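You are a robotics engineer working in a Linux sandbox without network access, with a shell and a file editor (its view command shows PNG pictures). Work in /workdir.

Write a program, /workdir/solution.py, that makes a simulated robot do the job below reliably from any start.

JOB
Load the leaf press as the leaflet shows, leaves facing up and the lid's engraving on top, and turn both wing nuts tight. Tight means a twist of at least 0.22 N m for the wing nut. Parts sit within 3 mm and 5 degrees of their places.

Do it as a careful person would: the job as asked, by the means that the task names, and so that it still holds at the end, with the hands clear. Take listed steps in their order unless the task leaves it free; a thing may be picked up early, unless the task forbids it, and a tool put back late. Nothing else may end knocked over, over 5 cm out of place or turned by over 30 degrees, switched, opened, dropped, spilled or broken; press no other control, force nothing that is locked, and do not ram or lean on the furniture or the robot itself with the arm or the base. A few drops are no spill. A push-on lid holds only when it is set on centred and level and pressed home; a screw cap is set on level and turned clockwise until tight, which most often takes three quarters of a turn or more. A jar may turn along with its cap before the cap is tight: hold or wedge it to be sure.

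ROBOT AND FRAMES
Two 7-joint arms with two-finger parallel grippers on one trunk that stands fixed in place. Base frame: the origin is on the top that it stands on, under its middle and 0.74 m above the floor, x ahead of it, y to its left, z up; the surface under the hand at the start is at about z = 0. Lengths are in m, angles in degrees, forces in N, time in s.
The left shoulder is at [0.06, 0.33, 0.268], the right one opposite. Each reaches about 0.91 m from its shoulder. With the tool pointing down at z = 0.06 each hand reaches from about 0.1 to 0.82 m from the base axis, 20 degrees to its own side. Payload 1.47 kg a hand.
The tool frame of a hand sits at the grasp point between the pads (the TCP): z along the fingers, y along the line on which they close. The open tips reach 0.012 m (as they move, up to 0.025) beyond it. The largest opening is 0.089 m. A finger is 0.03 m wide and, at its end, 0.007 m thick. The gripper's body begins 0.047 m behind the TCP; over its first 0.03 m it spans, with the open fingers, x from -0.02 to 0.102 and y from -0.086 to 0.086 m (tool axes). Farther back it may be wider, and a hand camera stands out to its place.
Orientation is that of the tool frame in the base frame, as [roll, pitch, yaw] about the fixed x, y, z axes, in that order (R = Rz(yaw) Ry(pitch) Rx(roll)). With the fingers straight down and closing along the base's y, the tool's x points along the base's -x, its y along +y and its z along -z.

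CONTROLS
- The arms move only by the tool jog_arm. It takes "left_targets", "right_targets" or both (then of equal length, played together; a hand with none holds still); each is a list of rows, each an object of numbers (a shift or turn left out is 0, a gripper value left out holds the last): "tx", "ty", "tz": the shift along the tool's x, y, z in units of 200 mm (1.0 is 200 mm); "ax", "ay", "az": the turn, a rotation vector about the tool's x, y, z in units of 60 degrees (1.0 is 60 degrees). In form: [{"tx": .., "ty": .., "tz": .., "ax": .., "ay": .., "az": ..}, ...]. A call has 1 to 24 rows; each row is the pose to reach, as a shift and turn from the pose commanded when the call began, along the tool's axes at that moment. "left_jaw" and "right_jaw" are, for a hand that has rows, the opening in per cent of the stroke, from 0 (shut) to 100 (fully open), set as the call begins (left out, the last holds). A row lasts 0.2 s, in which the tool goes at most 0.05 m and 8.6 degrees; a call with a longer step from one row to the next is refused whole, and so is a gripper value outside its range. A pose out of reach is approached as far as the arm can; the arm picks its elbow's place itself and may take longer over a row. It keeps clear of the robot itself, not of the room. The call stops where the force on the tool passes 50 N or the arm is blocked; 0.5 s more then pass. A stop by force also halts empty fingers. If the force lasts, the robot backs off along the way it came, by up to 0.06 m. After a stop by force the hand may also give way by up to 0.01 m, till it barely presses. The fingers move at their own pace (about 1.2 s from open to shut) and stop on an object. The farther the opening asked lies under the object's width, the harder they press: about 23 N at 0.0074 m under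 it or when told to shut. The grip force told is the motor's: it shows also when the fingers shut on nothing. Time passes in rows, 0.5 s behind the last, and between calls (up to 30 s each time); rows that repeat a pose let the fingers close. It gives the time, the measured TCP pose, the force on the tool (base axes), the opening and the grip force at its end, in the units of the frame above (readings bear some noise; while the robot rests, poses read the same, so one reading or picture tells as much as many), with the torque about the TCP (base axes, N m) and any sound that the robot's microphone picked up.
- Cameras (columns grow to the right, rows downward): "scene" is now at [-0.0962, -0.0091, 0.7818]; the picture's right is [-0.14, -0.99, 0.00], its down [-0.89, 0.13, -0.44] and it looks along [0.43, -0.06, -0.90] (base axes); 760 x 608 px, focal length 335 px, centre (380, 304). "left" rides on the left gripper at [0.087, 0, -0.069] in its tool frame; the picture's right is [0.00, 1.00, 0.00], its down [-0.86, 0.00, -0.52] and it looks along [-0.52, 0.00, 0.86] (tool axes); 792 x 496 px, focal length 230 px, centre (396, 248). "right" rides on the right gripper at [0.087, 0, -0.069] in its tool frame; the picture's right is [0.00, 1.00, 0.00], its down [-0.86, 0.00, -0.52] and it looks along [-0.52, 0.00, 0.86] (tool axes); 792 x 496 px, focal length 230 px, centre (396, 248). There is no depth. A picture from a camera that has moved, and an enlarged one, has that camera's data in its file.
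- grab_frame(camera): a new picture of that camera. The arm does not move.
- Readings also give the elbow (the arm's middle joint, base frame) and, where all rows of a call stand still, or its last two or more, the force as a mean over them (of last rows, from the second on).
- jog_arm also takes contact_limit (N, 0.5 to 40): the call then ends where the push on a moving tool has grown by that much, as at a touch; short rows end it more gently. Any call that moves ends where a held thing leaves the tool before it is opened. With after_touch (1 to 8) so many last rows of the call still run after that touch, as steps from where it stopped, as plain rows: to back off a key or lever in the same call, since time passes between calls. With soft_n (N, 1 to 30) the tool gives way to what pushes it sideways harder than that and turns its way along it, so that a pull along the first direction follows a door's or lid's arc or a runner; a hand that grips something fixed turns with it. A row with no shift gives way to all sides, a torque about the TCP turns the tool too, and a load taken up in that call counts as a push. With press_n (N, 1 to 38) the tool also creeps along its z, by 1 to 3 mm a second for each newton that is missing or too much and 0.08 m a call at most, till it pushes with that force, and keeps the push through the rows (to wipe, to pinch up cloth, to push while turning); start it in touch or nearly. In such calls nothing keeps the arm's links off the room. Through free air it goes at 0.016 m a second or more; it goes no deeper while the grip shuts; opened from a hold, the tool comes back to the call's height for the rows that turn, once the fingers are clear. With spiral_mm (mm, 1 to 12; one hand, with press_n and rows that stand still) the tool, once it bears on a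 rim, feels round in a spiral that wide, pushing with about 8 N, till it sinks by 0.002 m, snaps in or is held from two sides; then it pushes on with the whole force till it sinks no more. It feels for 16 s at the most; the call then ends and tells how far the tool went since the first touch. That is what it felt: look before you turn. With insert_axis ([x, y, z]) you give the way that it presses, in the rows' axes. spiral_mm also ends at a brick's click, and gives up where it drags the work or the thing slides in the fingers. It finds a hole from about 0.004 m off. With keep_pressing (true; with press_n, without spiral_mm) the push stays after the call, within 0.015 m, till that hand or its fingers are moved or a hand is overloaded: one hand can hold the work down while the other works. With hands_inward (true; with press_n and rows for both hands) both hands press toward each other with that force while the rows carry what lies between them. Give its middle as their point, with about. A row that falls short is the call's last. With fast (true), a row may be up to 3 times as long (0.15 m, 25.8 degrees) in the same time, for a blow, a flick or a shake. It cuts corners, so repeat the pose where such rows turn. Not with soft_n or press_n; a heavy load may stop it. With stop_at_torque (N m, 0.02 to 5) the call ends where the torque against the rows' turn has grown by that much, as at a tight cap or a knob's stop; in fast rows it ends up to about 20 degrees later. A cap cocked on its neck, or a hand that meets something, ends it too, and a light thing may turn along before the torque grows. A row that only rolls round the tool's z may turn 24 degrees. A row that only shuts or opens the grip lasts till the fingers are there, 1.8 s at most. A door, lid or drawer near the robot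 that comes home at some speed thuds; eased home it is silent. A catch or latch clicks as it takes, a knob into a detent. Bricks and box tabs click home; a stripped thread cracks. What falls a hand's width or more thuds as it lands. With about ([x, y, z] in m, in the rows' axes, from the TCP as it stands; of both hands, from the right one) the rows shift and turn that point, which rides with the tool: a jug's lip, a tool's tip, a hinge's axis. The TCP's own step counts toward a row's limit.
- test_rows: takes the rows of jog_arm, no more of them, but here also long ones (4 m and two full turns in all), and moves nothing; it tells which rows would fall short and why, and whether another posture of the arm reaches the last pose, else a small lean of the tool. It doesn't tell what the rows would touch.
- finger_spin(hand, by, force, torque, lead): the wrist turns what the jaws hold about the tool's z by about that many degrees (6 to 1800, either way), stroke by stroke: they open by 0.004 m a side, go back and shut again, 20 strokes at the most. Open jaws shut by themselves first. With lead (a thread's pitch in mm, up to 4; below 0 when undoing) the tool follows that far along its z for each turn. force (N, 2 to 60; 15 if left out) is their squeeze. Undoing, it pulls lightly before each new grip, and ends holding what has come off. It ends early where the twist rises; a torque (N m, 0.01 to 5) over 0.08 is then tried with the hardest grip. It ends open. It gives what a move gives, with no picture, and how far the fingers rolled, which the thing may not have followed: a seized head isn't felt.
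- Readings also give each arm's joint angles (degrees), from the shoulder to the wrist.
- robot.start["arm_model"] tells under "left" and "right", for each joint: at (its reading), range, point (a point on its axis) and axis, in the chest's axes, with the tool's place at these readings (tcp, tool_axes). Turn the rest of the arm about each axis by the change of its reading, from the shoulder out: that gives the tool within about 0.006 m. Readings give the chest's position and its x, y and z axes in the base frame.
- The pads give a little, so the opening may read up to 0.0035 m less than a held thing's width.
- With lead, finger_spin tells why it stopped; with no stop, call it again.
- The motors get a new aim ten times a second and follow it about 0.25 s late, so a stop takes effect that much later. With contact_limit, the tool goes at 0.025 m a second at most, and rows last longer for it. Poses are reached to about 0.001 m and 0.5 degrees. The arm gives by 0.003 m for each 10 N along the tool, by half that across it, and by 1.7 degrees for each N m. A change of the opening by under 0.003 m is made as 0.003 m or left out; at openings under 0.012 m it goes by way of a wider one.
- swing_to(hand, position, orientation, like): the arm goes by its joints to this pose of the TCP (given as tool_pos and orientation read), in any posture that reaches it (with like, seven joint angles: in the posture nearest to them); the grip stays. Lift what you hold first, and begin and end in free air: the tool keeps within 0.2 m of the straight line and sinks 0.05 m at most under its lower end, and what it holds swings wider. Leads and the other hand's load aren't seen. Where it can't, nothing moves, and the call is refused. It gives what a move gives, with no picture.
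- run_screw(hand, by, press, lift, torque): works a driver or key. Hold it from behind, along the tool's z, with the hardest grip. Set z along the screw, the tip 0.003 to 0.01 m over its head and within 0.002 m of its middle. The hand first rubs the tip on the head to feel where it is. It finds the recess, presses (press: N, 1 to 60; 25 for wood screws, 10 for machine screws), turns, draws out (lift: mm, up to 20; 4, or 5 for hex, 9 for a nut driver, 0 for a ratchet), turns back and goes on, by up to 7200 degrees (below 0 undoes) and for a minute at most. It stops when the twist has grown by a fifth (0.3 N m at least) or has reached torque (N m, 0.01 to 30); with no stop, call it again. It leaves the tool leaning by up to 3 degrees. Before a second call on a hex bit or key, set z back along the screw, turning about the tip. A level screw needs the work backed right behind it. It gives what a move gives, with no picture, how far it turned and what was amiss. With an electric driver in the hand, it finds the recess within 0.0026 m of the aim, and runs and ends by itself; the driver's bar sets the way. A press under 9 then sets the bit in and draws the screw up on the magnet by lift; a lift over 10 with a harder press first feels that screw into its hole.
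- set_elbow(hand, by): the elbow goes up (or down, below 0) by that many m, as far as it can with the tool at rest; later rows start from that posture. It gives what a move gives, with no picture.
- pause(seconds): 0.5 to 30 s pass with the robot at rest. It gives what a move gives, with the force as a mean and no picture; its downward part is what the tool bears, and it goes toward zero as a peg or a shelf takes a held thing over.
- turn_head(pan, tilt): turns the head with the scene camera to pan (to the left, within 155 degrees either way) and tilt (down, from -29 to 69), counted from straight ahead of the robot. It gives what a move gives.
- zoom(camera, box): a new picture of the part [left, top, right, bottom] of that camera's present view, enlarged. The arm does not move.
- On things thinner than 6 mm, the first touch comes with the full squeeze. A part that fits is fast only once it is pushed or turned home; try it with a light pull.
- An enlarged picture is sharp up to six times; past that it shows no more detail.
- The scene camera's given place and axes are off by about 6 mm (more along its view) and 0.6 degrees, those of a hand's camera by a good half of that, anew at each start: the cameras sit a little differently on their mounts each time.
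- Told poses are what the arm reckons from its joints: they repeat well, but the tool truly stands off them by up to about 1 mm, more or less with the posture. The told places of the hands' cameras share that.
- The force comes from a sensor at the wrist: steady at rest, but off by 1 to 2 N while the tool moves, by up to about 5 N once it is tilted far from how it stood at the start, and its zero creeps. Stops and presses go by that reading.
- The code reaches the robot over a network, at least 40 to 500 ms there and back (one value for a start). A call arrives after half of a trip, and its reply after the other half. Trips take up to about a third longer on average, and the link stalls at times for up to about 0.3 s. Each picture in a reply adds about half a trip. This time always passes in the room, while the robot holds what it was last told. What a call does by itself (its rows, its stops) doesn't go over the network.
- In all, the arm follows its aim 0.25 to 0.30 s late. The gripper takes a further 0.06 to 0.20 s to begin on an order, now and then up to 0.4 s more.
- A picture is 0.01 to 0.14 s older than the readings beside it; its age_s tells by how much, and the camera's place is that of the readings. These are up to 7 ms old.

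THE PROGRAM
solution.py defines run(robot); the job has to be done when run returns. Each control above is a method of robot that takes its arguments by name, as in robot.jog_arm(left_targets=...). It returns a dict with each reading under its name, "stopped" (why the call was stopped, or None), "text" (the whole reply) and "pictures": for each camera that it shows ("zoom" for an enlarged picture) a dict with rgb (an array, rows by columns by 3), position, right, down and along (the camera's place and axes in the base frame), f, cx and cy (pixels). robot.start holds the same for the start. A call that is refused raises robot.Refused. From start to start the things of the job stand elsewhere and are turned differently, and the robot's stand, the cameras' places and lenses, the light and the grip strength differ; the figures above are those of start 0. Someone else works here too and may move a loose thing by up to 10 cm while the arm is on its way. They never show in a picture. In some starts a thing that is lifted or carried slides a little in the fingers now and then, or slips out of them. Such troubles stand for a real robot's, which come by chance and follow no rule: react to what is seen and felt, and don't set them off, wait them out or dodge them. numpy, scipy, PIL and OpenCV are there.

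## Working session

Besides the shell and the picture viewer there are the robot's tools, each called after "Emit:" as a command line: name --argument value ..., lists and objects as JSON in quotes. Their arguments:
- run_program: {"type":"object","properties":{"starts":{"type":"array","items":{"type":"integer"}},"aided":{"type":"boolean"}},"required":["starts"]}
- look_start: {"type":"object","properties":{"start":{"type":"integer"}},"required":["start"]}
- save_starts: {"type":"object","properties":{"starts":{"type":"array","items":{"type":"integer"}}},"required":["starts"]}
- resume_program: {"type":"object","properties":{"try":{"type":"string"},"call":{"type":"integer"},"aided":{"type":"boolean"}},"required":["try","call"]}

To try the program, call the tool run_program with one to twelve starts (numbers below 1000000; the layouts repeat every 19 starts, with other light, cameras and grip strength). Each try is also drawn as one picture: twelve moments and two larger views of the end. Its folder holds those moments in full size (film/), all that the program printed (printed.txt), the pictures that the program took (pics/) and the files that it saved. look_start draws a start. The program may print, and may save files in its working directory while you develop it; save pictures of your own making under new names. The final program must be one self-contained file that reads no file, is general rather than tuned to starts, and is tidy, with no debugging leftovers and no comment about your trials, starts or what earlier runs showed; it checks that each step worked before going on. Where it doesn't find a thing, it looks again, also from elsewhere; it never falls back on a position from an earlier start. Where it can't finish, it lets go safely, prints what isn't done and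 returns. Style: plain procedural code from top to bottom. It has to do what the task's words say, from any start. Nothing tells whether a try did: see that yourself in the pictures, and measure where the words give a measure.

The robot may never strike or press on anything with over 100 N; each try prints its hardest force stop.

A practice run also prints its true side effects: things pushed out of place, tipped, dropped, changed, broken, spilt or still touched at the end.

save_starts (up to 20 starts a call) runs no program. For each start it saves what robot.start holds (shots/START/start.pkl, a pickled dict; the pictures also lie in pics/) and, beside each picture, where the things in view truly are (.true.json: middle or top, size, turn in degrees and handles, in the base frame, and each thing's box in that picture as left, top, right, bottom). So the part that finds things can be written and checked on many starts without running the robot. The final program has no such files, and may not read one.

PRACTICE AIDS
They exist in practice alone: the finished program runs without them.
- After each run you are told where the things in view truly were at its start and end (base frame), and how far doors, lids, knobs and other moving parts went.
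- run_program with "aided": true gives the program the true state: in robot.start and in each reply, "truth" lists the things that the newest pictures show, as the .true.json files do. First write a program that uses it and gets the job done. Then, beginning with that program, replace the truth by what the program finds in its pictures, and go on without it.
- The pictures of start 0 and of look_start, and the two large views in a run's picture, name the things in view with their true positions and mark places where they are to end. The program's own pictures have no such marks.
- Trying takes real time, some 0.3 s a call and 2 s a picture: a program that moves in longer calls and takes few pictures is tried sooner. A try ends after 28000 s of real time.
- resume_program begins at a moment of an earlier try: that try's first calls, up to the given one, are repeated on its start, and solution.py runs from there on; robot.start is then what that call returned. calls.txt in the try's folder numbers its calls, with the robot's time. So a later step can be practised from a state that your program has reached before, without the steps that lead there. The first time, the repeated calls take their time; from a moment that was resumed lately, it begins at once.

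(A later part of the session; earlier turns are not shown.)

```bash
cd /workdir/my; wc -l parts/*.py; cat parts/a_head.py parts/g_move.py
```

```text
   61 parts/a_head.py
   57 parts/b_pics.py
   94 parts/c_plates.py
  102 parts/d_edges.py
  102 parts/e_nuts.py
   49 parts/f_round.py
  295 parts/g_move.py
  263 parts/h_stock.py
  239 parts/i_handle.py
  423 parts/j_job.py
 1685 total
"""Load the leaf press as its leaflet shows and turn both wing nuts tight."""
import cv2
import numpy as np
from scipy.ndimage import gaussian_filter, gaussian_filter1d, maximum_filter
from scipy.optimize import least_squares
from scipy.spatial import KDTree
from scipy.spatial.transform import Rotation

LAYERS = ["felt", "red", "yellow", "green", "felt", "lid"]
THICK = {"base": 0.015, "felt": 0.006, "red": 0.005, "yellow": 0.005, "green": 0.005, "lid": 0.012}
LENGTH, WIDTH = 0.180, 0.054
BOLT_SPACING, BOLT_HEIGHT = 0.140, 0.064
BOARD_LENGTH, BOARD_WIDTH, BOARD_TOP, RISER_TOP = 0.615, 0.300, 0.009, 0.021
WASHER_SIZE, WASHER_THICK = 0.022, 0.004
NUT_SPAN, NUT_HEIGHT, HUB_RADIUS, HUB_HEIGHT = 0.0356, 0.019, 0.00665, 0.0094
NUT_LEANS = (0, 90, 117)  # how a nut rests: upright, on the side of its hub, or on its hub's rim and both wings
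WING = np.array([(5.6, 2.6), (12, 4.3), (17.5, 10.9), (17.8, 12.2), (17.2, 17.2), (15.6, 19), (12, 19), (5.6, 9.4)]) / 1000
SIDE = {"left": 1, "right": -1}
SHOULDER = {"left": np.array([0.06, 0.33]), "right": np.array([0.06, -0.33])}
FULL_OPENING, CARRY_HEIGHT = 0.089, 0.13
NUT_GRIP_HEIGHT = 0.0272  # of the TCP over an upright nut's middle: the fingertips stay just above the hub
NUT_OPENING = NUT_SPAN + 0.0105
PITCH, FREE_TURN = 0.001, 2160  # of the thread, and the degrees from the bolt's tip down to the washer
PRESS_DEPTH = 0.006  # aiming so far too low, the arm presses with about 10 N
SEATED, TIGHT = 0.15, 0.35  # N m
UP = np.array([0.0, 0.0, 1.0])

state = {}  # the robot, its newest readings and what has been measured


# ---------------------------------------------------------------- geometry

def turn(axes, angles):
    return Rotation.from_euler(axes, angles, degrees=True).as_matrix()


def heading(vector):
    return np.degrees(np.arctan2(vector[1], vector[0]))


def wrap(angle, period=360):
    return (angle + period / 2) % period - period / 2


def shifted(thing, step):
    """The thing shifted by step[:3] and turned about its own place by step[3:6], in base axes."""
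    return dict(thing, at=thing["at"] + step[:3], axes=Rotation.from_rotvec(step[3:6]).as_matrix() @ thing["axes"])


def from_local(thing, points):
    return thing["at"] + np.asarray(points) @ thing["axes"].T


def to_local(thing, points):
    return (np.asarray(points) - thing["at"]) @ thing["axes"]


def tool(hand):
    return {"at": np.array(state[hand + "_tool_pos"]), "axes": turn("xyz", state[hand + "_orientation"])}


# ---------------------------------------------------------------- moving the arms

class Trouble(Exception):
    """A step didn't work out."""


def control(name, **arguments):
    try:
        reply = getattr(state["robot"], name)(**arguments)
    except state["robot"].Refused as refusal:
        raise Trouble(f"{name} was refused: {refusal}") from None
    state.update((key, value) for key, value in reply.items() if key.startswith(tuple(SIDE)))
    return reply


def pointing_down(at, yaw, tilt=0, roll=0):
    """A tool pose. Its camera side faces away from the yaw's direction, and a tilt raises that side."""
    return {"at": np.array(at, float), "axes": turn("z", yaw) @ turn("y", 180 + tilt) @ turn("x", roll)}


def yaw_of(pose):
    return heading(pose["axes"][:, 1]) - 90


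def offset(pose, shift):
    return dict(pose, at=pose["at"] + shift)


def backed_off(pose, distance):
    return offset(pose, -distance * pose["axes"][:, 2])


def from_shoulder(hand, at):
    """Distance and bearing of a place from the hand's shoulder, seen from above."""
    way = at[:2] - SHOULDER[hand]
    return np.hypot(*way), heading(way)


def wrist_angle(hand, pose):
    """About where the arm's last joint stands at a pose, in the usual posture."""
    return SIDE[hand] * wrap(yaw_of(pose) - from_shoulder(hand, pose["at"])[1] - 180)


def path(hand, goals, stride=0.04, angle=7.5):
    """Poses through the goals. The wrist turns the way that its joint allows; near the shoulder the way curves round it."""
    start, wrist, poses = tool(hand), state[hand + "_joint angles"][6], []
    for goal in goals:
        ends = np.array([[*from_shoulder(hand, pose["at"]), pose["at"][2]] for pose in (start, goal)])
        spin = wrap(yaw_of(goal) - yaw_of(start))
        wrist += SIDE[hand] * (spin - ends[1, 1] + ends[0, 1])
        if abs(wrist) > 180:
            spin, wrist = spin - SIDE[hand] * np.sign(wrist) * 360, wrap(wrist)
        lean = Rotation.from_matrix(start["axes"].T @ turn("z", -spin) @ goal["axes"]).as_rotvec()
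        curved = ends[:, 0].min() < 0.3
        length = np.linalg.norm((ends[1] - ends[0]) * [1, np.radians(ends[:, 0].max()), 1] if curved else goal["at"] - start["at"])
        if length < 0.001 and abs(spin) + np.degrees(np.linalg.norm(lean)) < 0.5 and goal is not goals[-1]:
            continue
        rolls = length < 0.002 and np.linalg.norm(lean) < 0.01 and goal["axes"][2, 2] < -0.9998
        count = int(max(length / stride, np.hypot(spin, np.degrees(np.linalg.norm(lean))) / (max(angle, 18) if rolls else angle))) + 1
        for part in np.arange(1, count + 1) / count:
            radius, bearing, height = ends[0] + part * (ends[1] - ends[0])
            at = np.r_[SHOULDER[hand], height] + turn("z", bearing)[:, 0] * radius if curved else start["at"] + part * (goal["at"] - start["at"])
            poses.append({"at": at, "axes": turn("z", part * spin) @ start["axes"] @ Rotation.from_rotvec(part * lean).as_matrix()})
        start = goal
    return poses


def rows(hand, poses):
    start, last, result = tool(hand), np.zeros(3), []
    for pose in poses:
        spin = Rotation.from_matrix(start["axes"].T @ pose["axes"]).as_rotvec(degrees=True)
        last = min(spin, spin * (1 - 360 / max(np.linalg.norm(spin), 1)), key=lambda way: np.linalg.norm(way - last))
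        result.append(dict(zip(("tx", "ty", "tz", "ax", "ay", "az"), np.r_[to_local(start, pose["at"]) / 0.2, last / 60].tolist())))
    return {hand + "_targets": result}


def jog(hand, poses, opening=None, **options):
    """Plays the poses as rows and tells why they were stopped, if they were."""
    if opening is not None:
        options[hand + "_jaw"] = float(np.clip(100 * opening / FULL_OPENING, 0, 100))
    return control("jog_arm", **rows(hand, poses), **options)["stopped"]


def reachable(hand, goals):
    poses = path(hand, goals, 0.2, 45)
    return len(poses) <= 24 and "every row is in reach" in control("test_rows", **rows(hand, poses))["text"]


def move(hand, goals, opening=None):
    for way in (goals, goals[-1:]):
        poses = path(hand, way) + goals[-1:] * 2
        for part in np.array_split(poses, (len(poses) + 23) // 24):
            stop = jog(hand, part, opening)
            if stop:
                raise Trouble(f"the {hand} arm was stopped: {stop}")
        if np.linalg.norm(tool(hand)["at"] - goals[-1]["at"]) < 0.004:
            return
    raise Trouble(f"the {hand} arm fell short")


def route(hand, goal, height=CARRY_HEIGHT, start=None):
    """Goals that lead up, across and down to a pose. Wide turns are made well short of the leaflet."""
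    start = start or tool(hand)
    above = [offset(pose, UP * max(height - pose["at"][2], 0)) for pose in (start, goal)]
    turning = abs(wrap(yaw_of(goal) - yaw_of(start))) > 25
    drawn_back = [offset(pose, [min(state["turning_line"] - pose["at"][0], 0), 0, 0]) for pose in above] if turning else []
    return [above[0], *drawn_back, above[1], goal]


def travel(hand, goal, opening=None, height=CARRY_HEIGHT):
    goals = route(hand, goal, height)
    if goals[0]["at"][2] > tool(hand)["at"][2] + 0.003:
        move(hand, goals[:1])
    move(hand, goals[1:], opening)


def align(hand, pose, tolerance=0.00035):
    """Corrects the small error with which a pose is reached."""
    for _ in range(5):
        here = tool(hand)
        if np.hypot(*(here["at"] - pose["at"])[:2]) < tolerance and abs(wrap(yaw_of(here) - yaw_of(pose))) < 600 * tolerance:
            return
        jog(hand, path(hand, [pose]) + [pose] * 4)


def feel(hand, shift, limit, stride=0.001):
    """Moves straight on by shift, in short rows, till the push grows by limit. Tells whether it touched."""
    start = tool(hand)
    count = min(int(np.linalg.norm(shift) / stride) + 1, 24)
    return bool(jog(hand, [offset(start, shift * part / count) for part in range(1, count + 1)], contact_limit=limit))


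def set_jaws(hand, opening):
    jog(hand, [tool(hand)], opening)
    return state[hand + "_opening"]


def park(hand):
    """Takes the hand aside, high up, and puts the arm into its usual posture."""
    pose = pointing_down([0.3, 0.42, 0.34] if hand == "left" else [0.2, -0.68, 0.34], 90 * SIDE[hand])
    if np.linalg.norm(tool(hand)["at"] - pose["at"]) < 0.01:
        return
    try:
        travel(hand, pose, height=0.15)
    except Trouble:
        if tool(hand)["at"][2] < CARRY_HEIGHT - 0.005:
            raise
    like = [-SIDE[hand] * from_shoulder(hand, pose["at"])[1], -10, 0, 130, 0, 60, wrist_angle(hand, pose)]
    control("swing_to", hand=hand, position=pose["at"].tolist(), like=[float(angle) for angle in like],
            orientation=Rotation.from_matrix(pose["axes"]).as_euler("xyz", degrees=True).tolist())


def other_than(hand):
    return "left" if hand == "right" else "right"


def use(hand):
    """Gets the other hand out of the way, and this one out of a posture with its wrist flipped over."""
    park(other_than(hand))
    if state[hand + "_joint angles"][5] < 0:
        park(hand)
    return hand


def hands_for(at):
    """The hands that may reach a place, the better one first. Close to its shoulder an arm is cramped."""
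    distance = {hand: from_shoulder(hand, at)[0] for hand in SIDE}
    hands = sorted(SIDE, key=lambda hand: distance[hand] if distance[hand] > 0.2 else 0.7)
    return hands[:1] + [hand for hand in hands[1:] if distance[hand] < 0.76]


# ---------------------------------------------------------------- room for the gripper

def fingertip(opening):
    """How far the fingertips reach beyond the TCP at an opening."""
    return np.interp(opening, [0, 0.013, 0.022, 0.036, 0.053, 0.071, 0.089], [0.0243, 0.0252, 0.0253, 0.0245, 0.0223, 0.0185, 0.0125])


def floor_height(points):
    on_board = np.all(np.abs(to_local(state["board"], points)[..., :2]) < (BOARD_WIDTH / 2, BOARD_LENGTH / 2), -1)
    return on_board * BOARD_TOP


def riser_places():
    return from_local(state["board"], [(x, y, RISER_TOP - BOARD_TOP) for x in (-0.098, 0, 0.098) for y in (-0.212, 0.212)])


def bolt_tips(press):
    return from_local(press, [(end * BOLT_SPACING / 2, 0, BOLT_HEIGHT - THICK["base"]) for end in (-1, 1)])


def top_points(thing):
    """Points on what a thing shows from above. A plate's or washer's place is the middle of its top face."""
    if thing["kind"] == "nut":
        return from_local(thing, NUT[:, :3])
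    if thing["kind"] == "washer":
        spots = grid(np.zeros(3), WASHER_SIZE / 2, WASHER_SIZE / 8).reshape(-1, 3)
        return from_local(thing, spots[np.linalg.norm(spots, axis=1) <= WASHER_SIZE / 2])
    points = from_local(thing, grid(np.zeros(3), (LENGTH / 2, WIDTH / 2), 0.0045).reshape(-1, 3))
    if thing["kind"] == "base":
        return np.r_[points + UP * state["stack"], grid(np.zeros(3), 0.003, 0.003).reshape(-1, 3) + bolt_tips(thing)[0],
                     grid(np.zeros(3), 0.003, 0.003).reshape(-1, 3) + bolt_tips(thing)[1]]
    return points


def obstacles(near, without=None):
    """Points on all that stands about a place: things, risers, pegs, the leaflet, the robot's feet and the floor."""
    board, leaflet = state["board"], state["leaflet"]
    parts = [top_points(thing) for thing in state["things"] if thing is not without]
    bar = grid(np.zeros(3), (0.02, 0.005), 0.005).reshape(-1, 3) @ board["axes"].T
    parts += [place + bar + end * board["axes"][:, 1] for place in riser_places() for end in (-0.045, 0.045)]
    parts += [grid(from_local(board, [-0.095, y, 0.009]), 0.005, 0.005).reshape(-1, 3) for y in (-0.026, 0.026)]
    parts.append(from_local(leaflet, [(0.364 * z, y, z) for z in np.arange(0, 0.27, 0.008) for y in np.arange(-0.5, 0.7, 0.01)]))
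    parts += [np.r_[foot, z] + turn("z", angle)[:, 0] * radius for foot, radius, z in
              ((SHOULDER["left"], 0.045, 0.3), (SHOULDER["right"], 0.045, 0.3), ((0, 0), 0.03, 0.7)) for angle in range(0, 360, 15)]
    for floor in (grid(near * [1, 1, 0], 0.06, 0.002).reshape(-1, 3), grid(near * [1, 1, 0], 0.16, 0.02).reshape(-1, 3)):
        parts.append(floor + np.outer(floor_height(floor), UP))
    points = np.vstack(parts)
    return points[np.hypot(*(points - near)[:, :2].T) < 0.3]


def room(pose, points, opening, width=0.0, margin=0.002):
    """How much farther the gripper could go along its z (below 0: it is too deep) while closing from opening to width."""
    x, y, z = to_local(pose, points).T
    y, tip = np.abs(y), fingertip(width)
    boxes = [(-0.015, 0.015, width / 2, opening / 2 + thick, tip - rise) for thick, rise in ((0.007, 0), (0.011, 0.018), (0.016, 0.042), (0.03, 0.052))]
    boxes += [(-0.025, 0.025, 0, opening / 2 + 0.04, -0.044), (-0.04, 0.105, 0, 0.05, -0.044), (-0.055, 0.125, 0, 0.055, -0.075)]
    return min(np.min(z[(x > back - margin) & (x < front + margin) & (y > inner - margin) & (y < outer + margin)], initial=1) - end
               for back, front, inner, outer, end in boxes)


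# ---------------------------------------------------------------- looking

def photo(hand, box=None):
    """A picture from a hand's camera, or of a part of its view, once the arm has settled."""
    if state.get("settled") != (hand, state[hand + "_joint angles"]):
        control("pause", seconds=0.8)
        state["settled"] = (hand, state[hand + "_joint angles"])
    reply = control("grab_frame", camera=hand) if box is None else control("zoom", camera=hand, box=[float(edge) for edge in box])
    return make_view(hand, *reply["pictures"].values())


def view_from(hand, pose):
    """What the hand's camera would be at a pose of the tool."""
    axes, f, centre = state["lens"][hand]
    return {"hand": hand, "f": f, "centre": centre, "told_at": from_local(pose, state["camera"][hand]), "told_axes": pose["axes"] @ axes}


def close_up(hand, point, half):
    """An enlarged picture of the level square that reaches half (m) to either side of a point."""
    view = view_from(hand, tool(hand))
    corners, centre = project(view, grid(point, half, half).reshape(-1, 3)), view["centre"]
    size = centre * np.clip(np.max(np.ptp(corners, axis=0) / centre) / 2, 1 / 6, 1)
    middle = np.clip((corners.min(0) + corners.max(0)) / 2, size, 2 * centre - size)
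    return photo(hand, np.r_[middle - size, middle + size])


def shows(view, points):
    """Whether all the points lie in the picture and clear of the fingers."""
    right, down = (project(view, points) - view["centre"]).T
    return np.abs(right).max() < view["centre"][0] and -view["centre"][1] < down.min() and down.max() < 0.15 * view["f"]


def with_eye_at(hand, eye, yaw):
    pose = pointing_down(eye, yaw)
    return offset(pose, -pose["axes"] @ state["camera"][hand])


def go_to_first(hand, poses, opening=None):
    """Travels to the first of these poses that is clear and in reach."""
    tried = 0
    for pose in poses:
        if from_shoulder(hand, pose["at"])[0] > 0.22 and room(pose, obstacles(pose["at"]), FULL_OPENING, margin=0.01) > 0.015:
            if reachable(hand, route(hand, pose)):
                return travel(hand, pose, opening)
            tried += 1
            if tried > 25:
                break
    raise Trouble(f"the {hand} hand can't get where it would look from")


def look_down_on(hand, point, height, behind=0.0, avoid=(), yaws=range(0, 360, 30), whole=None):
    """Brings the camera as nearly over a point as it can, or so far past it, away from the places to avoid and with the whole in view."""
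    options, yaw_now = [], yaw_of(tool(hand))
    for yaw in yaws:
        for shift in grid(np.zeros(3), 0.5 * height, height / 8).reshape(-1, 3):
            eye = point + UP * height + shift - behind * turn("z", yaw)[:, 0]
            pose = with_eye_at(hand, eye, yaw)
            ahead = (point - eye) @ pose["axes"][:, 0] / height
            if -0.55 < ahead < 0.06 and all(np.linalg.norm(eye - other) > 0.36 * height for other in avoid):
                cut_off = whole is not None and not shows(view_from(hand, pose), whole)
                options.append((np.linalg.norm(shift) + 0.0002 * (abs(wrist_angle(hand, pose)) + abs(wrap(yaw - yaw_now))) + cut_off, pose))
    go_to_first(hand, [pose for _, pose in sorted(options, key=lambda option: option[0])])
```

```bash
cd /workdir/my; cat parts/h_stock.py parts/i_handle.py
```

```text
# ---------------------------------------------------------------- where things are

def loose(kind):
    return [thing for thing in state["things"] if thing["kind"] == kind]


def forget(thing):
    state["things"] = [other for other in state["things"] if other is not thing]


def lost(thing):
    forget(thing)
    return Trouble(f"the {thing['kind']} isn't where it was")


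def level(at, axes):
    return {"at": np.array(at, float), "axes": turn("z", heading(axes[:, 0]))}


def lean_of(thing):
    return np.degrees(np.arccos(np.clip(thing["axes"][2, 2], -1, 1)))


def stack_top():
    return offset(loose("base")[0], UP * state["stack"])


def gap_to(plate, point):
    """How far a point lies outside a plate, seen from above."""
    return np.linalg.norm(np.maximum(np.abs(to_local(level(plate["at"], plate["axes"]), point)[:2]) - (LENGTH / 2, WIDTH / 2), 0))


def overviews():
    """Views of the whole table, from one place after another."""
    middle = state["board"]["at"][1] if "board" in state else -0.15
    for hand, x, y, z, yaw in (("right", 0.42, -0.04, 0.46, 180), ("left", 0.42, 0.12, 0.46, 180),
                               ("right", 0.27, 0.0, 0.42, -90), ("left", 0.24, 0.08, 0.42, 90), ("right", 0.36, -0.15, 0.42, 180)):
        pose = with_eye_at(use(hand), [x, middle + y, z], yaw)
        if reachable(hand, route(hand, pose)):
            travel(hand, pose, FULL_OPENING)
            views = [photo(hand)]
            width, height = 2 * views[0]["centre"]
            boxes = [np.array([left, top, left + 0.38, top + 0.38]) * [width, height, width, height] for left in (0.13, 0.49) for top in (0, 0.24)]
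            yield views + [photo(hand, box) for box in boxes]


def find_leaflet(views):
    """The line along which the leaflet stands: the nearest long white edge beyond the board."""
    best = (0.3, level(state["board"]["at"] * [1, 1, 0] + [0.17, 0, 0], np.eye(3)))
    for yaw in np.arange(-6, 6.1, 0.5):
        frame = level(state["board"]["at"] * [1, 1, 0] + [0.21, 0, 0], turn("z", yaw))
        points = from_local(frame, grid(np.zeros(3), (0.055, 0.12), 0.001))
        white = colour_masks(top_view(views, points))["plain"].mean(1)
        for index in range(10, len(white) - 6):
            score = white[index:index + 6].mean() - white[index - 10:index - 1].mean() - 0.004 * index
            if score > best[0]:
                best = (score, dict(frame, at=points[index, points.shape[1] // 2]))
    return best[1]


def on_ground(views, place):
    """Whether mostly board or wood lies round a place, short of the leaflet and off the robot's feet."""
    masks = colour_masks(top_view(views, grid(place, 0.034, 0.002)))
    ground = np.maximum(masks["teal"], 2 * masks["wood"]) > 0.5
    feet = [np.hypot(*(place[:2] - foot)) for foot in (*SHOULDER.values(), (0, 0))]
    return ground.mean() > 0.42 and min(feet) > 0.085 and to_local(state["leaflet"], place)[0] < -0.005


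def sightings(views, kind):
    """What may be a thing of this kind in views of the whole table, the likeliest first."""
    middle, half = state["board"]["at"] * [1, 1, 0] - [0.035, 0, 0], (0.24, 0.44)
    on_lid = [stack_top()] if state["top"] == "lid" and loose("base") else []
    if kind == "nut":
        found = find_nut_spots(views, middle + 0.012 * UP, half)
        found += [spot for lid in on_lid for spot in find_nut_spots(views, lid["at"] + 0.008 * UP, 0.1)
                  if gap_to(lid, spot["at"]) == 0 and np.linalg.norm(spot["at"] - lid["at"]) < 0.055]
        return sorted((spot for spot in found if on_ground(views, spot["at"])), key=lambda spot: -spot["score"])[:6]
    if kind == "washer":
        found = find_washers(views, middle + 0.02 * UP, half)
        found += [spot for lid in on_lid for spot in find_washers(views, lid["at"] + WASHER_THICK * UP, 0.1) if gap_to(lid, spot["at"]) == 0]
        return sorted((spot for spot in found if spot["score"] > 0.55 and on_ground(views, spot["at"])), key=lambda spot: -spot["score"])
    found = []
    for height in (0.022, 0.06):
        if height not in views[0]:
            views[0][height] = find_plates(views, middle + height * UP, half)
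        found += [plate for plate in views[0][height] if plate["kind"] == (state["top"] if kind == "base" else kind)
                  and to_local(state["leaflet"], plate["at"])[0] < 0]
    return [dict(plate, kind=kind) for plate in sorted(found, key=lambda plate: -plate["score"])]


def is_known(thing, eye):
    """Whether a sighting is only another look at something already noted."""
    def seen_at(point):
        return eye + (point - eye) * (thing["at"][2] - eye[2]) / (point[2] - eye[2])

    for other in state["things"]:
        distance = np.linalg.norm(seen_at(other["at"]) - thing["at"])
        if other["kind"] == thing["kind"] and distance < 0.02:
            return True
        if thing["kind"] in ("nut", "washer"):
            if other["kind"] == "washer" and distance < 0.017:
                return True
            if other["kind"] == "base" and min(np.linalg.norm(seen_at(tip - drop * UP) - thing["at"])
                                               for tip in bolt_tips(other) for drop in (0, 0.01, 0.02, 0.03)) < 0.017:
                return True
    return False


def take_stock():
    """Looks over the table till every part that is still needed has been found."""
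    def missing():
        return [kind for kind in dict.fromkeys(state["needed"]) if len(loose(kind)) < state["needed"].count(kind)]

    if not missing():
        return
    for views in overviews():
        state["board"] = find_board(views) or state["board"]
        if "seen" not in state["leaflet"]:
            state["leaflet"] = dict(find_leaflet(views), seen=True)
        for kind in missing():
            for thing in sightings(views, kind):
                if kind in missing() and not is_known(thing, camera(views[0])["at"]):
                    state["things"].append(thing)
                    try:
                        if kind in ("base", "nut"):
                            examine(use(hands_for(thing["at"])[0]), thing)
                    except Trouble:
                        forget(thing)
        if not missing():
            return
    raise Trouble("can't find: " + ", ".join(missing()))


def examine(hand, thing):
    """Measures a thing's pose from close by. A thing that isn't there is forgotten."""
    {"base": examine_press, "washer": examine_washer, "nut": examine_nut}.get(thing["kind"], examine_plate)(hand, thing)


def fit_plate(view, found, heights):
    """The exact pose of a plate found in a view, or None. Lying level at one of the heights is likelier than leaning."""
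    shape, eye, reaches = outline(LENGTH, WIDTH), camera(view)["at"], (0.009, 0.005, 0.003, 0.0015)

    def merit(plate):
        return plate["support"] + min(support(view, plate, shape[shape[:, 0] * end > 0], 0.0015) for end in (-1, 1))

    guesses = [dict(found, at=eye + (found["at"] - eye) * (height - eye[2]) / (found["at"][2] - eye[2])) for height in heights]
    best = max((fit_level([view], guess, shape, reaches) for guess in guesses), key=merit)
    free = fit_outline([view], found, shape, reaches, (0.02, 0.02, 0.015, 0.1, 0.1, 0.2))
    if (lean_of(free) > 2.5 or abs(free["at"][2] - best["at"][2]) > 0.003) and merit(free) > max(merit(best) + 0.2, 1.0):
        best = free
    state["dbg"] = merit(best)
    return {"at": best["at"], "axes": best["axes"]} if merit(best) > 0.75 else None


def plate_in_view(hand, plate, kind, heights, yaws=range(0, 360, 30)):
    """Looks at the place of a plate, from a second side if its edges are unclear, and returns its pose, or None."""
    whole, eyes = from_local(plate, [(x, y, 0) for x in (-0.108, 0.108) for y in (-0.04, 0.04)]), []
    for _ in range(2):
        look_down_on(hand, plate["at"], 0.23, 0.05, eyes, yaws, whole)
        view = close_up(hand, plate["at"], 0.13)
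        found = [seen for seen in find_plates([view], plate["at"], 0.16) if seen["kind"] == kind and np.linalg.norm(seen["at"] - plate["at"]) < 0.045]
        fitted = found and fit_plate(view, found[0], heights)
        if fitted or not found:
            return fitted or None
        eyes.append(camera(view)["at"])
    return None


def examine_plate(hand, plate):
    found = plate_in_view(hand, plate, plate["kind"], THICK[plate["kind"]] + np.array([0, BOARD_TOP, RISER_TOP]))
    if found is None:
        raise lost(plate)
    plate.update(found)


def examine_press(hand, press):
    """Finds the press by the outline of its top plate, and exactly by the tips of its free bolts."""
    heights, on_board = THICK["base"] + state["stack"] + np.array([0, BOARD_TOP]), floor_height(press["at"]) > 0
    yaws = [90 * SIDE[hand] + change for change in (0, -45, 45)] if on_board else range(0, 360, 30)
    top = plate_in_view(hand, dict(press, at=np.r_[press["at"][:2], heights[int(on_board)]]), state["top"], heights, yaws)
    if top is None:
        raise lost(press)
    if top["axes"][1, 0] < 0:
        top["axes"] = top["axes"] @ turn("z", 180)
    press.update(at=top["at"] - state["stack"] * top["axes"][:, 2], axes=top["axes"], seen_by=hand)
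    tips = bolt_tips(press)
    found = {end: find_bolt(close_up(hand, tips[end], 0.012), tips[end], 0.005) for end in (0, 1) if end not in state["nuts_on"]}
    seen = [end for end, tip in found.items() if tip is not None]
    if len(seen) < min(len(found), 1):
        raise lost(press)
    if len(seen) == 2:
        if abs(np.linalg.norm(found[1] - found[0]) - BOLT_SPACING) > 0.003:
            raise lost(press)
        press["axes"] = turn("z", heading(found[1] - found[0]) - heading(tips[1] - tips[0])) @ press["axes"]
    if seen:
        press["at"] = press["at"] + np.mean([found[end] - bolt_tips(press)[end] for end in seen], 0)


def washer_in_view(hand, place):
    """Looks straight down at a place and returns the pose of the washer there, or None."""
    look_down_on(hand, place, 0.17)
    views = [close_up(hand, place, 0.03)]
    found = [washer for washer in find_washers(views, place, 0.03) if washer["score"] > 0.45]
    if not found:
        return None
    rim = np.array([(WASHER_SIZE / 2 * x, WASHER_SIZE / 2 * y, 0, x, y, 0) for x, y, _ in (turn("z", angle)[:, 0] for angle in range(0, 360, 6))])
    found = fit_level(views, found[0], rim, (0.0015, 0.0008))
    return {"at": found["at"], "axes": np.eye(3)}


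def examine_washer(hand, washer):
    pegs = from_local(state["board"], [(-0.095, y, 0.009) for y in (-0.026, 0.026)])
    on_peg = np.hypot(*(pegs - washer["at"])[:, :2].T).min() < 0.012
    floor = stack_top()["at"][2] if washer["at"][2] > 0.045 else pegs[0, 2] if on_peg else floor_height(washer["at"])
    found = washer_in_view(hand, np.r_[washer["at"][:2], floor + WASHER_THICK])
    if found is None:
        raise lost(washer)
    washer.update(found)


def examine_nut(hand, nut):
    """Looks at a nut's place from three sides."""
    floors = floor_height(grid(nut["at"], 0.022, 0.022)) if nut["at"][2] < 0.045 else stack_top()["at"][2:]
    place, views = np.r_[nut["at"][:2], floors.mean() + 0.007], []
    for _ in range(3):
        look_down_on(hand, place, 0.25, avoid=[camera(view)["at"] for view in views])
        views.append(close_up(hand, place, 0.04))
    found = fit_nut(views, place, (floors.min(), floors.max()))
    taken = any(np.linalg.norm(other["at"] - found["at"]) < 0.012 for other in state["things"] if other is not nut)
    if taken or found["score"] < (48 if lean_of(found) < 30 else 76):
        raise lost(nut)
    nut.update(found)


def prepare(hand):
    """Balances the colours of a hand's camera and finds how it sits, from the plates on that hand's side."""
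    for eye in ((0.42, -0.19, 0.46), (0.42, -0.05, 0.46), (0.4, -0.3, 0.46)):
        pose = with_eye_at(use(hand), np.add(eye, (0, 0.15 if hand == "left" else 0, 0)), 180)
        if not reachable(hand, route(hand, pose)):
            continue
        travel(hand, pose, FULL_OPENING)
        view = photo(hand)
        balance_colours(view)
        board = find_board([view])
        if board is None:
            continue
        state.update(board=board, turning_line=board["at"][0] + 0.03, leaflet=level(board["at"] * [1, 1, 0] + [0.17, 0, 0], np.eye(3)))
        places = riser_places()[(SIDE[hand] + 1) // 2::2]
        plates = [dict(plate, at=np.r_[plate["at"][:2], RISER_TOP + THICK[plate["kind"]]])
                  for plate in find_plates([view], places[1] + 0.006 * UP, (0.17, 0.14))
                  if plate["kind"] != "base" and np.hypot(*(places - plate["at"])[:, :2].T).min() < 0.02]
        if len(plates) < 2:
            continue
        views = []
        for x, y, z, yaw in ((0.03, 0, 0.26, 180), (0.05, -0.1, 0.26, 90), (0.03, 0.07, 0.26, 25),
                             (0.03, -0.02, 0.14, 25), (0.07, 0.05, 0.14, 90), (0.03, -0.08, 0.14, 180)):
            travel(hand, pointing_down(np.r_[places[1, :2] + [x, y * SIDE[hand]], z], yaw * SIDE[hand]))
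            views.append(photo(hand))
        if calibrate(views, plates) > 0.3:
            return
    raise Trouble(f"can't find the board and its plates with the {hand} camera")


# ---------------------------------------------------------------- picking up and setting down

def first_in_reach(hand, options, tries=30):
    """The first option whose poses, one after the other, the arm can reach from where it is."""
    for option in options[:tries]:
        goals = []
        for pose in option["poses"]:
            goals += route(hand, pose, start=goals[-1] if goals else None)
        if reachable(hand, goals):
            return option
    return None


def by_cost(options):
    return sorted(options, key=lambda option: option["cost"])


def descend(hand, pose):
    """Comes down to just short of a pose, watching for a touch, and lines up there."""
    if jog(hand, path(hand, [backed_off(pose, 0.03), backed_off(pose, 0.006)]), contact_limit=6):
        raise Trouble(f"the {hand} hand met something on its way down")
    align(hand, backed_off(pose, 0.006), 0.001)


def hover_over(pose):
    above = backed_off(pose, 0.03)
    return offset(above, UP * max(CARRY_HEIGHT - above["at"][2], 0))


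def pick(hand, thing, grip):
    """Takes a thing. A grip tells the pose, the opening before, the width expected, the squeeze and whether the floor is close."""
    pose, way = grip["poses"][0], grip["poses"][0]["axes"][:, 2]
    travel(hand, hover_over(pose), grip["opening"])
    if thing["kind"] in THICK:
        top = offset(thing, UP * state["stack"] * (thing["kind"] == "base"))
        view, shape = photo(hand), outline(LENGTH, WIDTH)
        shape = shape[to_local(pose, from_local(top, shape[:, :3]))[:, 0] > 0]
        if support(view, fit_outline([view], top, shape, (0.003,), (0.002, 0.002, 0.001, 0.01, 0.01, 0.02)), shape, 0.002) < 0.3:
            raise Trouble(f"the {thing['kind']} has moved")
    descend(hand, pose)
    growth = fingertip(max(grip["squeeze"], 0.02)) - fingertip(grip["opening"])
    depth = (pose["at"] - tool(hand)["at"]) @ way
    if feel(hand, way * (depth + (growth + 0.002 if grip["on_floor"] else 0)), 3):
        short = (pose["at"] - tool(hand)["at"]) @ way
        if short > 0.002:
            raise Trouble(f"a finger came down on the {thing['kind']} or beside it")
        jog(hand, [backed_off(tool(hand), growth + 0.0008)] * 4)
    state["held"] = {"hand": hand, "thing": thing, "back": tool(hand), "opening": grip["opening"]}
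    set_jaws(hand, grip["squeeze"])
    if not (still_held() and grip["least"] < state[hand + "_opening"] < grip["width"] + 0.003):
        set_jaws(hand, grip["opening"])
        state["held"] = None
        raise Trouble(f"the fingers missed the {thing['kind']}")
    pose = tool(hand)
    state["held"].update(at=to_local(pose, thing["at"]) * [1, 0, 1], axes=pose["axes"].T @ thing["axes"])


def still_held():
    hand = state["held"]["hand"]
    if state[hand + "_gripper_force"] < 1.5:
        control("pause", seconds=0.6)  # soft felt may throw the fingers back for a moment
    return state[hand + "_gripper_force"] > 1 and state[hand + "_opening"] > 0.0015


def held_thing():
    """The held thing as it stands now."""
    held, pose = state["held"], tool(state["held"]["hand"])
    return dict(held["thing"], at=from_local(pose, held["at"]), axes=pose["axes"] @ held["axes"])


def tool_for(place):
    """The tool's pose that brings the held thing to a place."""
    axes = place["axes"] @ state["held"]["axes"].T
    return {"at": place["at"] - axes @ state["held"]["at"], "axes": axes}


def carry(hand, pose, height=CARRY_HEIGHT):
    travel(hand, pose, height=height)
    if not still_held():
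        raise Trouble(f"the {state['held']['thing']['kind']} slipped out")


def release(hand):
    held = state["held"]
    held["thing"].update(held_thing())
    set_jaws(hand, held["opening"])
    state["held"] = None
    move(hand, [backed_off(tool(hand), 0.03) if lean_of(tool(hand)) > 135 else offset(tool(hand), 0.05 * UP)])


def set_down(hand, pose, height=CARRY_HEIGHT):
    """Carries the held thing over a place, lowers it till it touches and lets go."""
    above = offset(pose, UP * max(height - pose["at"][2], 0.008))
    carry(hand, above, above["at"][2])
    if not jog(hand, path(hand, [offset(pose, 0.008 * UP)]), contact_limit=6):
        feel(hand, -0.014 * UP, 3)
    jog(hand, [offset(tool(hand), 0.0005 * UP)] * 2)
    release(hand)


def low_carry(hand, pose):
    """The least height at which the hand and what it holds pass over everything on the way to a pose."""
    start, thing = tool(hand), held_thing()
    load = to_local(start, top_points(thing))
    bottom = thing["at"][2] - THICK["base"] if thing["kind"] == "base" else top_points(thing)[:, 2].min()
    points = np.r_[obstacles(start["at"], state["held"]["thing"]), obstacles(pose["at"], state["held"]["thing"])]
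    points = points[(points[:, 2] < 0.1) & (to_local(state["leaflet"], points)[:, 0] < 0)]
    height = max(start["at"][2], pose["at"][2]) + 0.005
    for step in path(hand, route(hand, pose, height), 0.01, 5):
        local = to_local(step, points)[:, :2]
        under = np.all((local > load[:, :2].min(0) - 0.008) & (local < load[:, :2].max(0) + 0.008), 1)
        height = max(height, start["at"][2] + np.max(points[under, 2], initial=0) - bottom + 0.005,
                     step["at"][2] - room(step, points, state["held"]["opening"], margin=0.008) + 0.005)
    return height


def recover():
    """After a mishap: puts back what is still in the fingers, and gets the hands off the table."""
    held = state["held"]
    if held:
        try:
            if still_held():
                set_down(held["hand"], held["back"])
        except Trouble:
            if still_held():
                raise
    if state["held"]:
        forget(held["thing"])
        state["held"] = None
    for hand in SIDE:
        if tool(hand)["at"][2] < CARRY_HEIGHT - 0.005:
            set_jaws(hand, max(state[hand + "_opening"], 0.03))
            move(hand, [hover_over(tool(hand))])


def plate_grips(hand, plate):
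    """Grips across a plate's width that leave room for the gripper and the plate's near end in view."""
    kind, points, options = plate["kind"], obstacles(plate["at"], plate), []
    depth = THICK[kind] + {"base": -0.003, "felt": 0.0}.get(kind, 0.002)
    for flip in (0, 180):
        for along in (0, -0.02, 0.02, -0.04, 0.04):
            for tilt in (0, 12, 24, 34):
                axes = plate["axes"] @ turn("z", flip) @ turn("y", 180 + tilt)
                tips = from_local(plate, [along, 0, 0.008 * np.sin(np.radians(tilt)) - depth])
                pose = backed_off({"at": tips, "axes": axes}, fingertip(WIDTH))
                spare = room(pose, points, 0.068, WIDTH) - 0.0008
                pose = backed_off(pose, max(-spare, 0))
                end = max(to_local(pose, from_local(plate, [(-0.1, 0, -0.012), (0.1, 0, -0.012)])) - state["camera"][hand], key=lambda end: end[0])
                if depth + spare > 0.0035 and (kind == "base" or end[0] < 0.17 * end[2]):
                    options.append({"poses": [pose], "opening": 0.068, "width": WIDTH, "least": 0.044,
                                    "squeeze": 0.049 if kind == "felt" else 0.051, "on_floor": spare < 0.001,
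                                    "cost": abs(along) / 0.02 + tilt / 10 + abs(wrist_angle(hand, pose)) / 150 - min(spare, 0) / 0.002})
    return by_cost(options)


def nut_grip(hand, nut, points, yaw, tilt, roll, shift):
    """The deepest grip on a nut with the tool turned so, or None if the nut wouldn't stay between the pads."""
    pose = pointing_down(nut["at"], yaw, tilt, roll)
    x, y, z = to_local(pose, top_points(nut)).T
    width = np.ptp(y)
    opening = width + 0.011
    pose["at"] = from_local(pose, [shift, (y.max() + y.min()) / 2, z.max() + 0.001 - fingertip(width)])
    spare = room(pose, points, opening, width - 0.002, 0.0015) - 0.0004
    pose = backed_off(pose, max(-spare, 0))
    local = to_local(pose, top_points(nut))
    near = local[(np.abs(local[:, 0]) < 0.016) & (local[:, 2] < fingertip(width) + 0.002)]
    local = local[(np.abs(local[:, 0]) < 0.0135) & (local[:, 2] < fingertip(width) - 0.0018)]
    if len(local) < 30 or np.ptp(local[:, 1]) < max(0.9 * width, np.ptp(near[:, 1]) - 0.0008):
        return None
    sides = local[local[:, 1] > local[:, 1].max() - 0.0007], local[local[:, 1] < local[:, 1].min() + 0.0007]
    bite = min(fingertip(width) - side[:, 2].min() for side in sides)
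    slant = np.degrees(np.arctan2(np.linalg.norm((sides[0][:, None] - sides[1])[..., ::2], axis=2).min(), np.ptp(local[:, 1])))
    if slant > 24:
        return None
    askew = np.degrees(np.arccos(min(np.abs(pose["axes"][:, 1] @ nut["axes"]).max(), 1)))
    rolls = 1.5 * (lean_of(nut) < 105) * abs(pose["axes"][:, 1] @ nut["axes"][:, 0])
    return {"poses": [pose], "opening": opening, "width": width + 0.002, "least": 0.0025, "squeeze": 0.0, "on_floor": spare < 0.002,
            "cost": slant / 16 + askew / 20 + rolls - min(bite, 0.005) / 0.002 + (abs(tilt) + abs(roll)) / 25 + abs(wrist_angle(hand, pose)) / 300}


def pinches(nut, points):
    """Grips of the left hand on the wing tips of a nut that lies on them, with the camera on the wings' side."""
    yaw = heading(nut["axes"][:, 0]) + 90
    yaw += 180 * (turn("z", yaw)[:, 0] @ nut["axes"][:, 2] > 0)
    grips = [nut_grip("left", nut, points, yaw, 0, roll, shift) for shift in (0.0095, 0.007) for roll in (0, -12, 12)]
    return by_cost([dict(grip, least=0.031) for grip in grips if grip and grip["width"] > 0.033])


def tip_over(hand, nut):
    """With the fingertips astride its hub, tips a nut that would roll onto its wings. False if there is no room for that."""
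    yaw, floor = heading(nut["axes"][:, 2]), top_points(nut)[:, 2].min()
    outward, points = turn("z", yaw)[:, 0], obstacles(nut["at"], nut)
    start = np.r_[nut["at"][:2], floor + 0.012 + fingertip(0.02)] + 0.0165 * outward
    stroke = 0.009 * (0.9 * outward - UP)
    poses = [pointing_down(start, yaw + flip) for flip in (180, 0)]
    option = first_in_reach(hand, [{"poses": [pose]} for pose in poses
                                   if min(room(pose, points, 0.02, 0.02), room(offset(pose, stroke), points, 0.02, 0.02)) > 0])
    if option is None:
        return False
    travel(hand, hover_over(option["poses"][0]), 0.02)
    descend(hand, option["poses"][0])
    feel(hand, start - tool(hand)["at"], 3, 0.003)
    feel(hand, stroke, 3)
    move(hand, [hover_over(tool(hand))])
    return True


def move_nut(nut, keep_clear):
    """Lays a nut on a free spot of the board, turned so that it is easy to stand up from there."""
    points, span = obstacles(nut["at"], nut), heading(nut["axes"][:, 0])
    for hand in hands_for(nut["at"]):
        grips = [nut_grip(hand, nut, points, span + change, tilt, roll, shift) for change in range(0, 360, 15)
                 for tilt, roll in ((0, 0), (18, 0), (-10, 0), (0, 15), (0, -15), (30, 0)) for shift in (0, -0.005, 0.005, -0.009, 0.009)]
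        grips = by_cost([dict(grip, cost=grip["cost"] + state["random"].uniform(0, 0.3)) for grip in grips if grip])
        grip = grips and first_in_reach(use(hand), grips, 60)
        if grip:
            break
    else:
        raise Trouble("neither hand can get at a wing nut")
    pick(hand, nut, grip)
    points = np.r_[obstacles(state["board"]["at"], nut), keep_clear]
    spots = from_local(state["board"], grid(np.zeros(3), (0.12, 0.2), 0.01).reshape(-1, 3))
    clear = KDTree(points[points[:, 2] > 0.012, :2]).query(spots[:, :2])[0]
    rise, options = nut["at"][2] - top_points(nut)[:, 2].min(), []
    too_far = np.maximum(np.hypot(*(spots[:, :2] - SHOULDER["left"]).T) - 0.62, 0)
    for spot in spots[np.argsort(0.05 * np.linalg.norm(spots - state["board"]["at"], axis=1) + too_far - np.minimum(clear, 0.06))[:60:4]]:
        points = np.r_[obstacles(spot, nut), keep_clear]
        for wings in range(0, 360, 30):
            place = dict(nut, at=spot + rise * UP, axes=turn("z", wings - heading(nut["axes"][:, 2])) @ nut["axes"])
            pose = tool_for(place)
            if room(offset(pose, 0.009 * UP), points, grip["opening"], margin=0.006) > 0:
                later = room(pointing_down(spot + 0.03 * UP, wings + 180), points, 0.046, margin=0.01) > 0
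                options.append({"poses": [pose], "cost": len(options) / 60 + abs(wrap(wings + 60)) / 180 + 2 * (not later)})
    option = first_in_reach(hand, by_cost(options))
    if option is None:
        raise Trouble("there is no room to lay a wing nut down")
    set_down(hand, option["poses"][0], low_carry(hand, option["poses"][0]))
```

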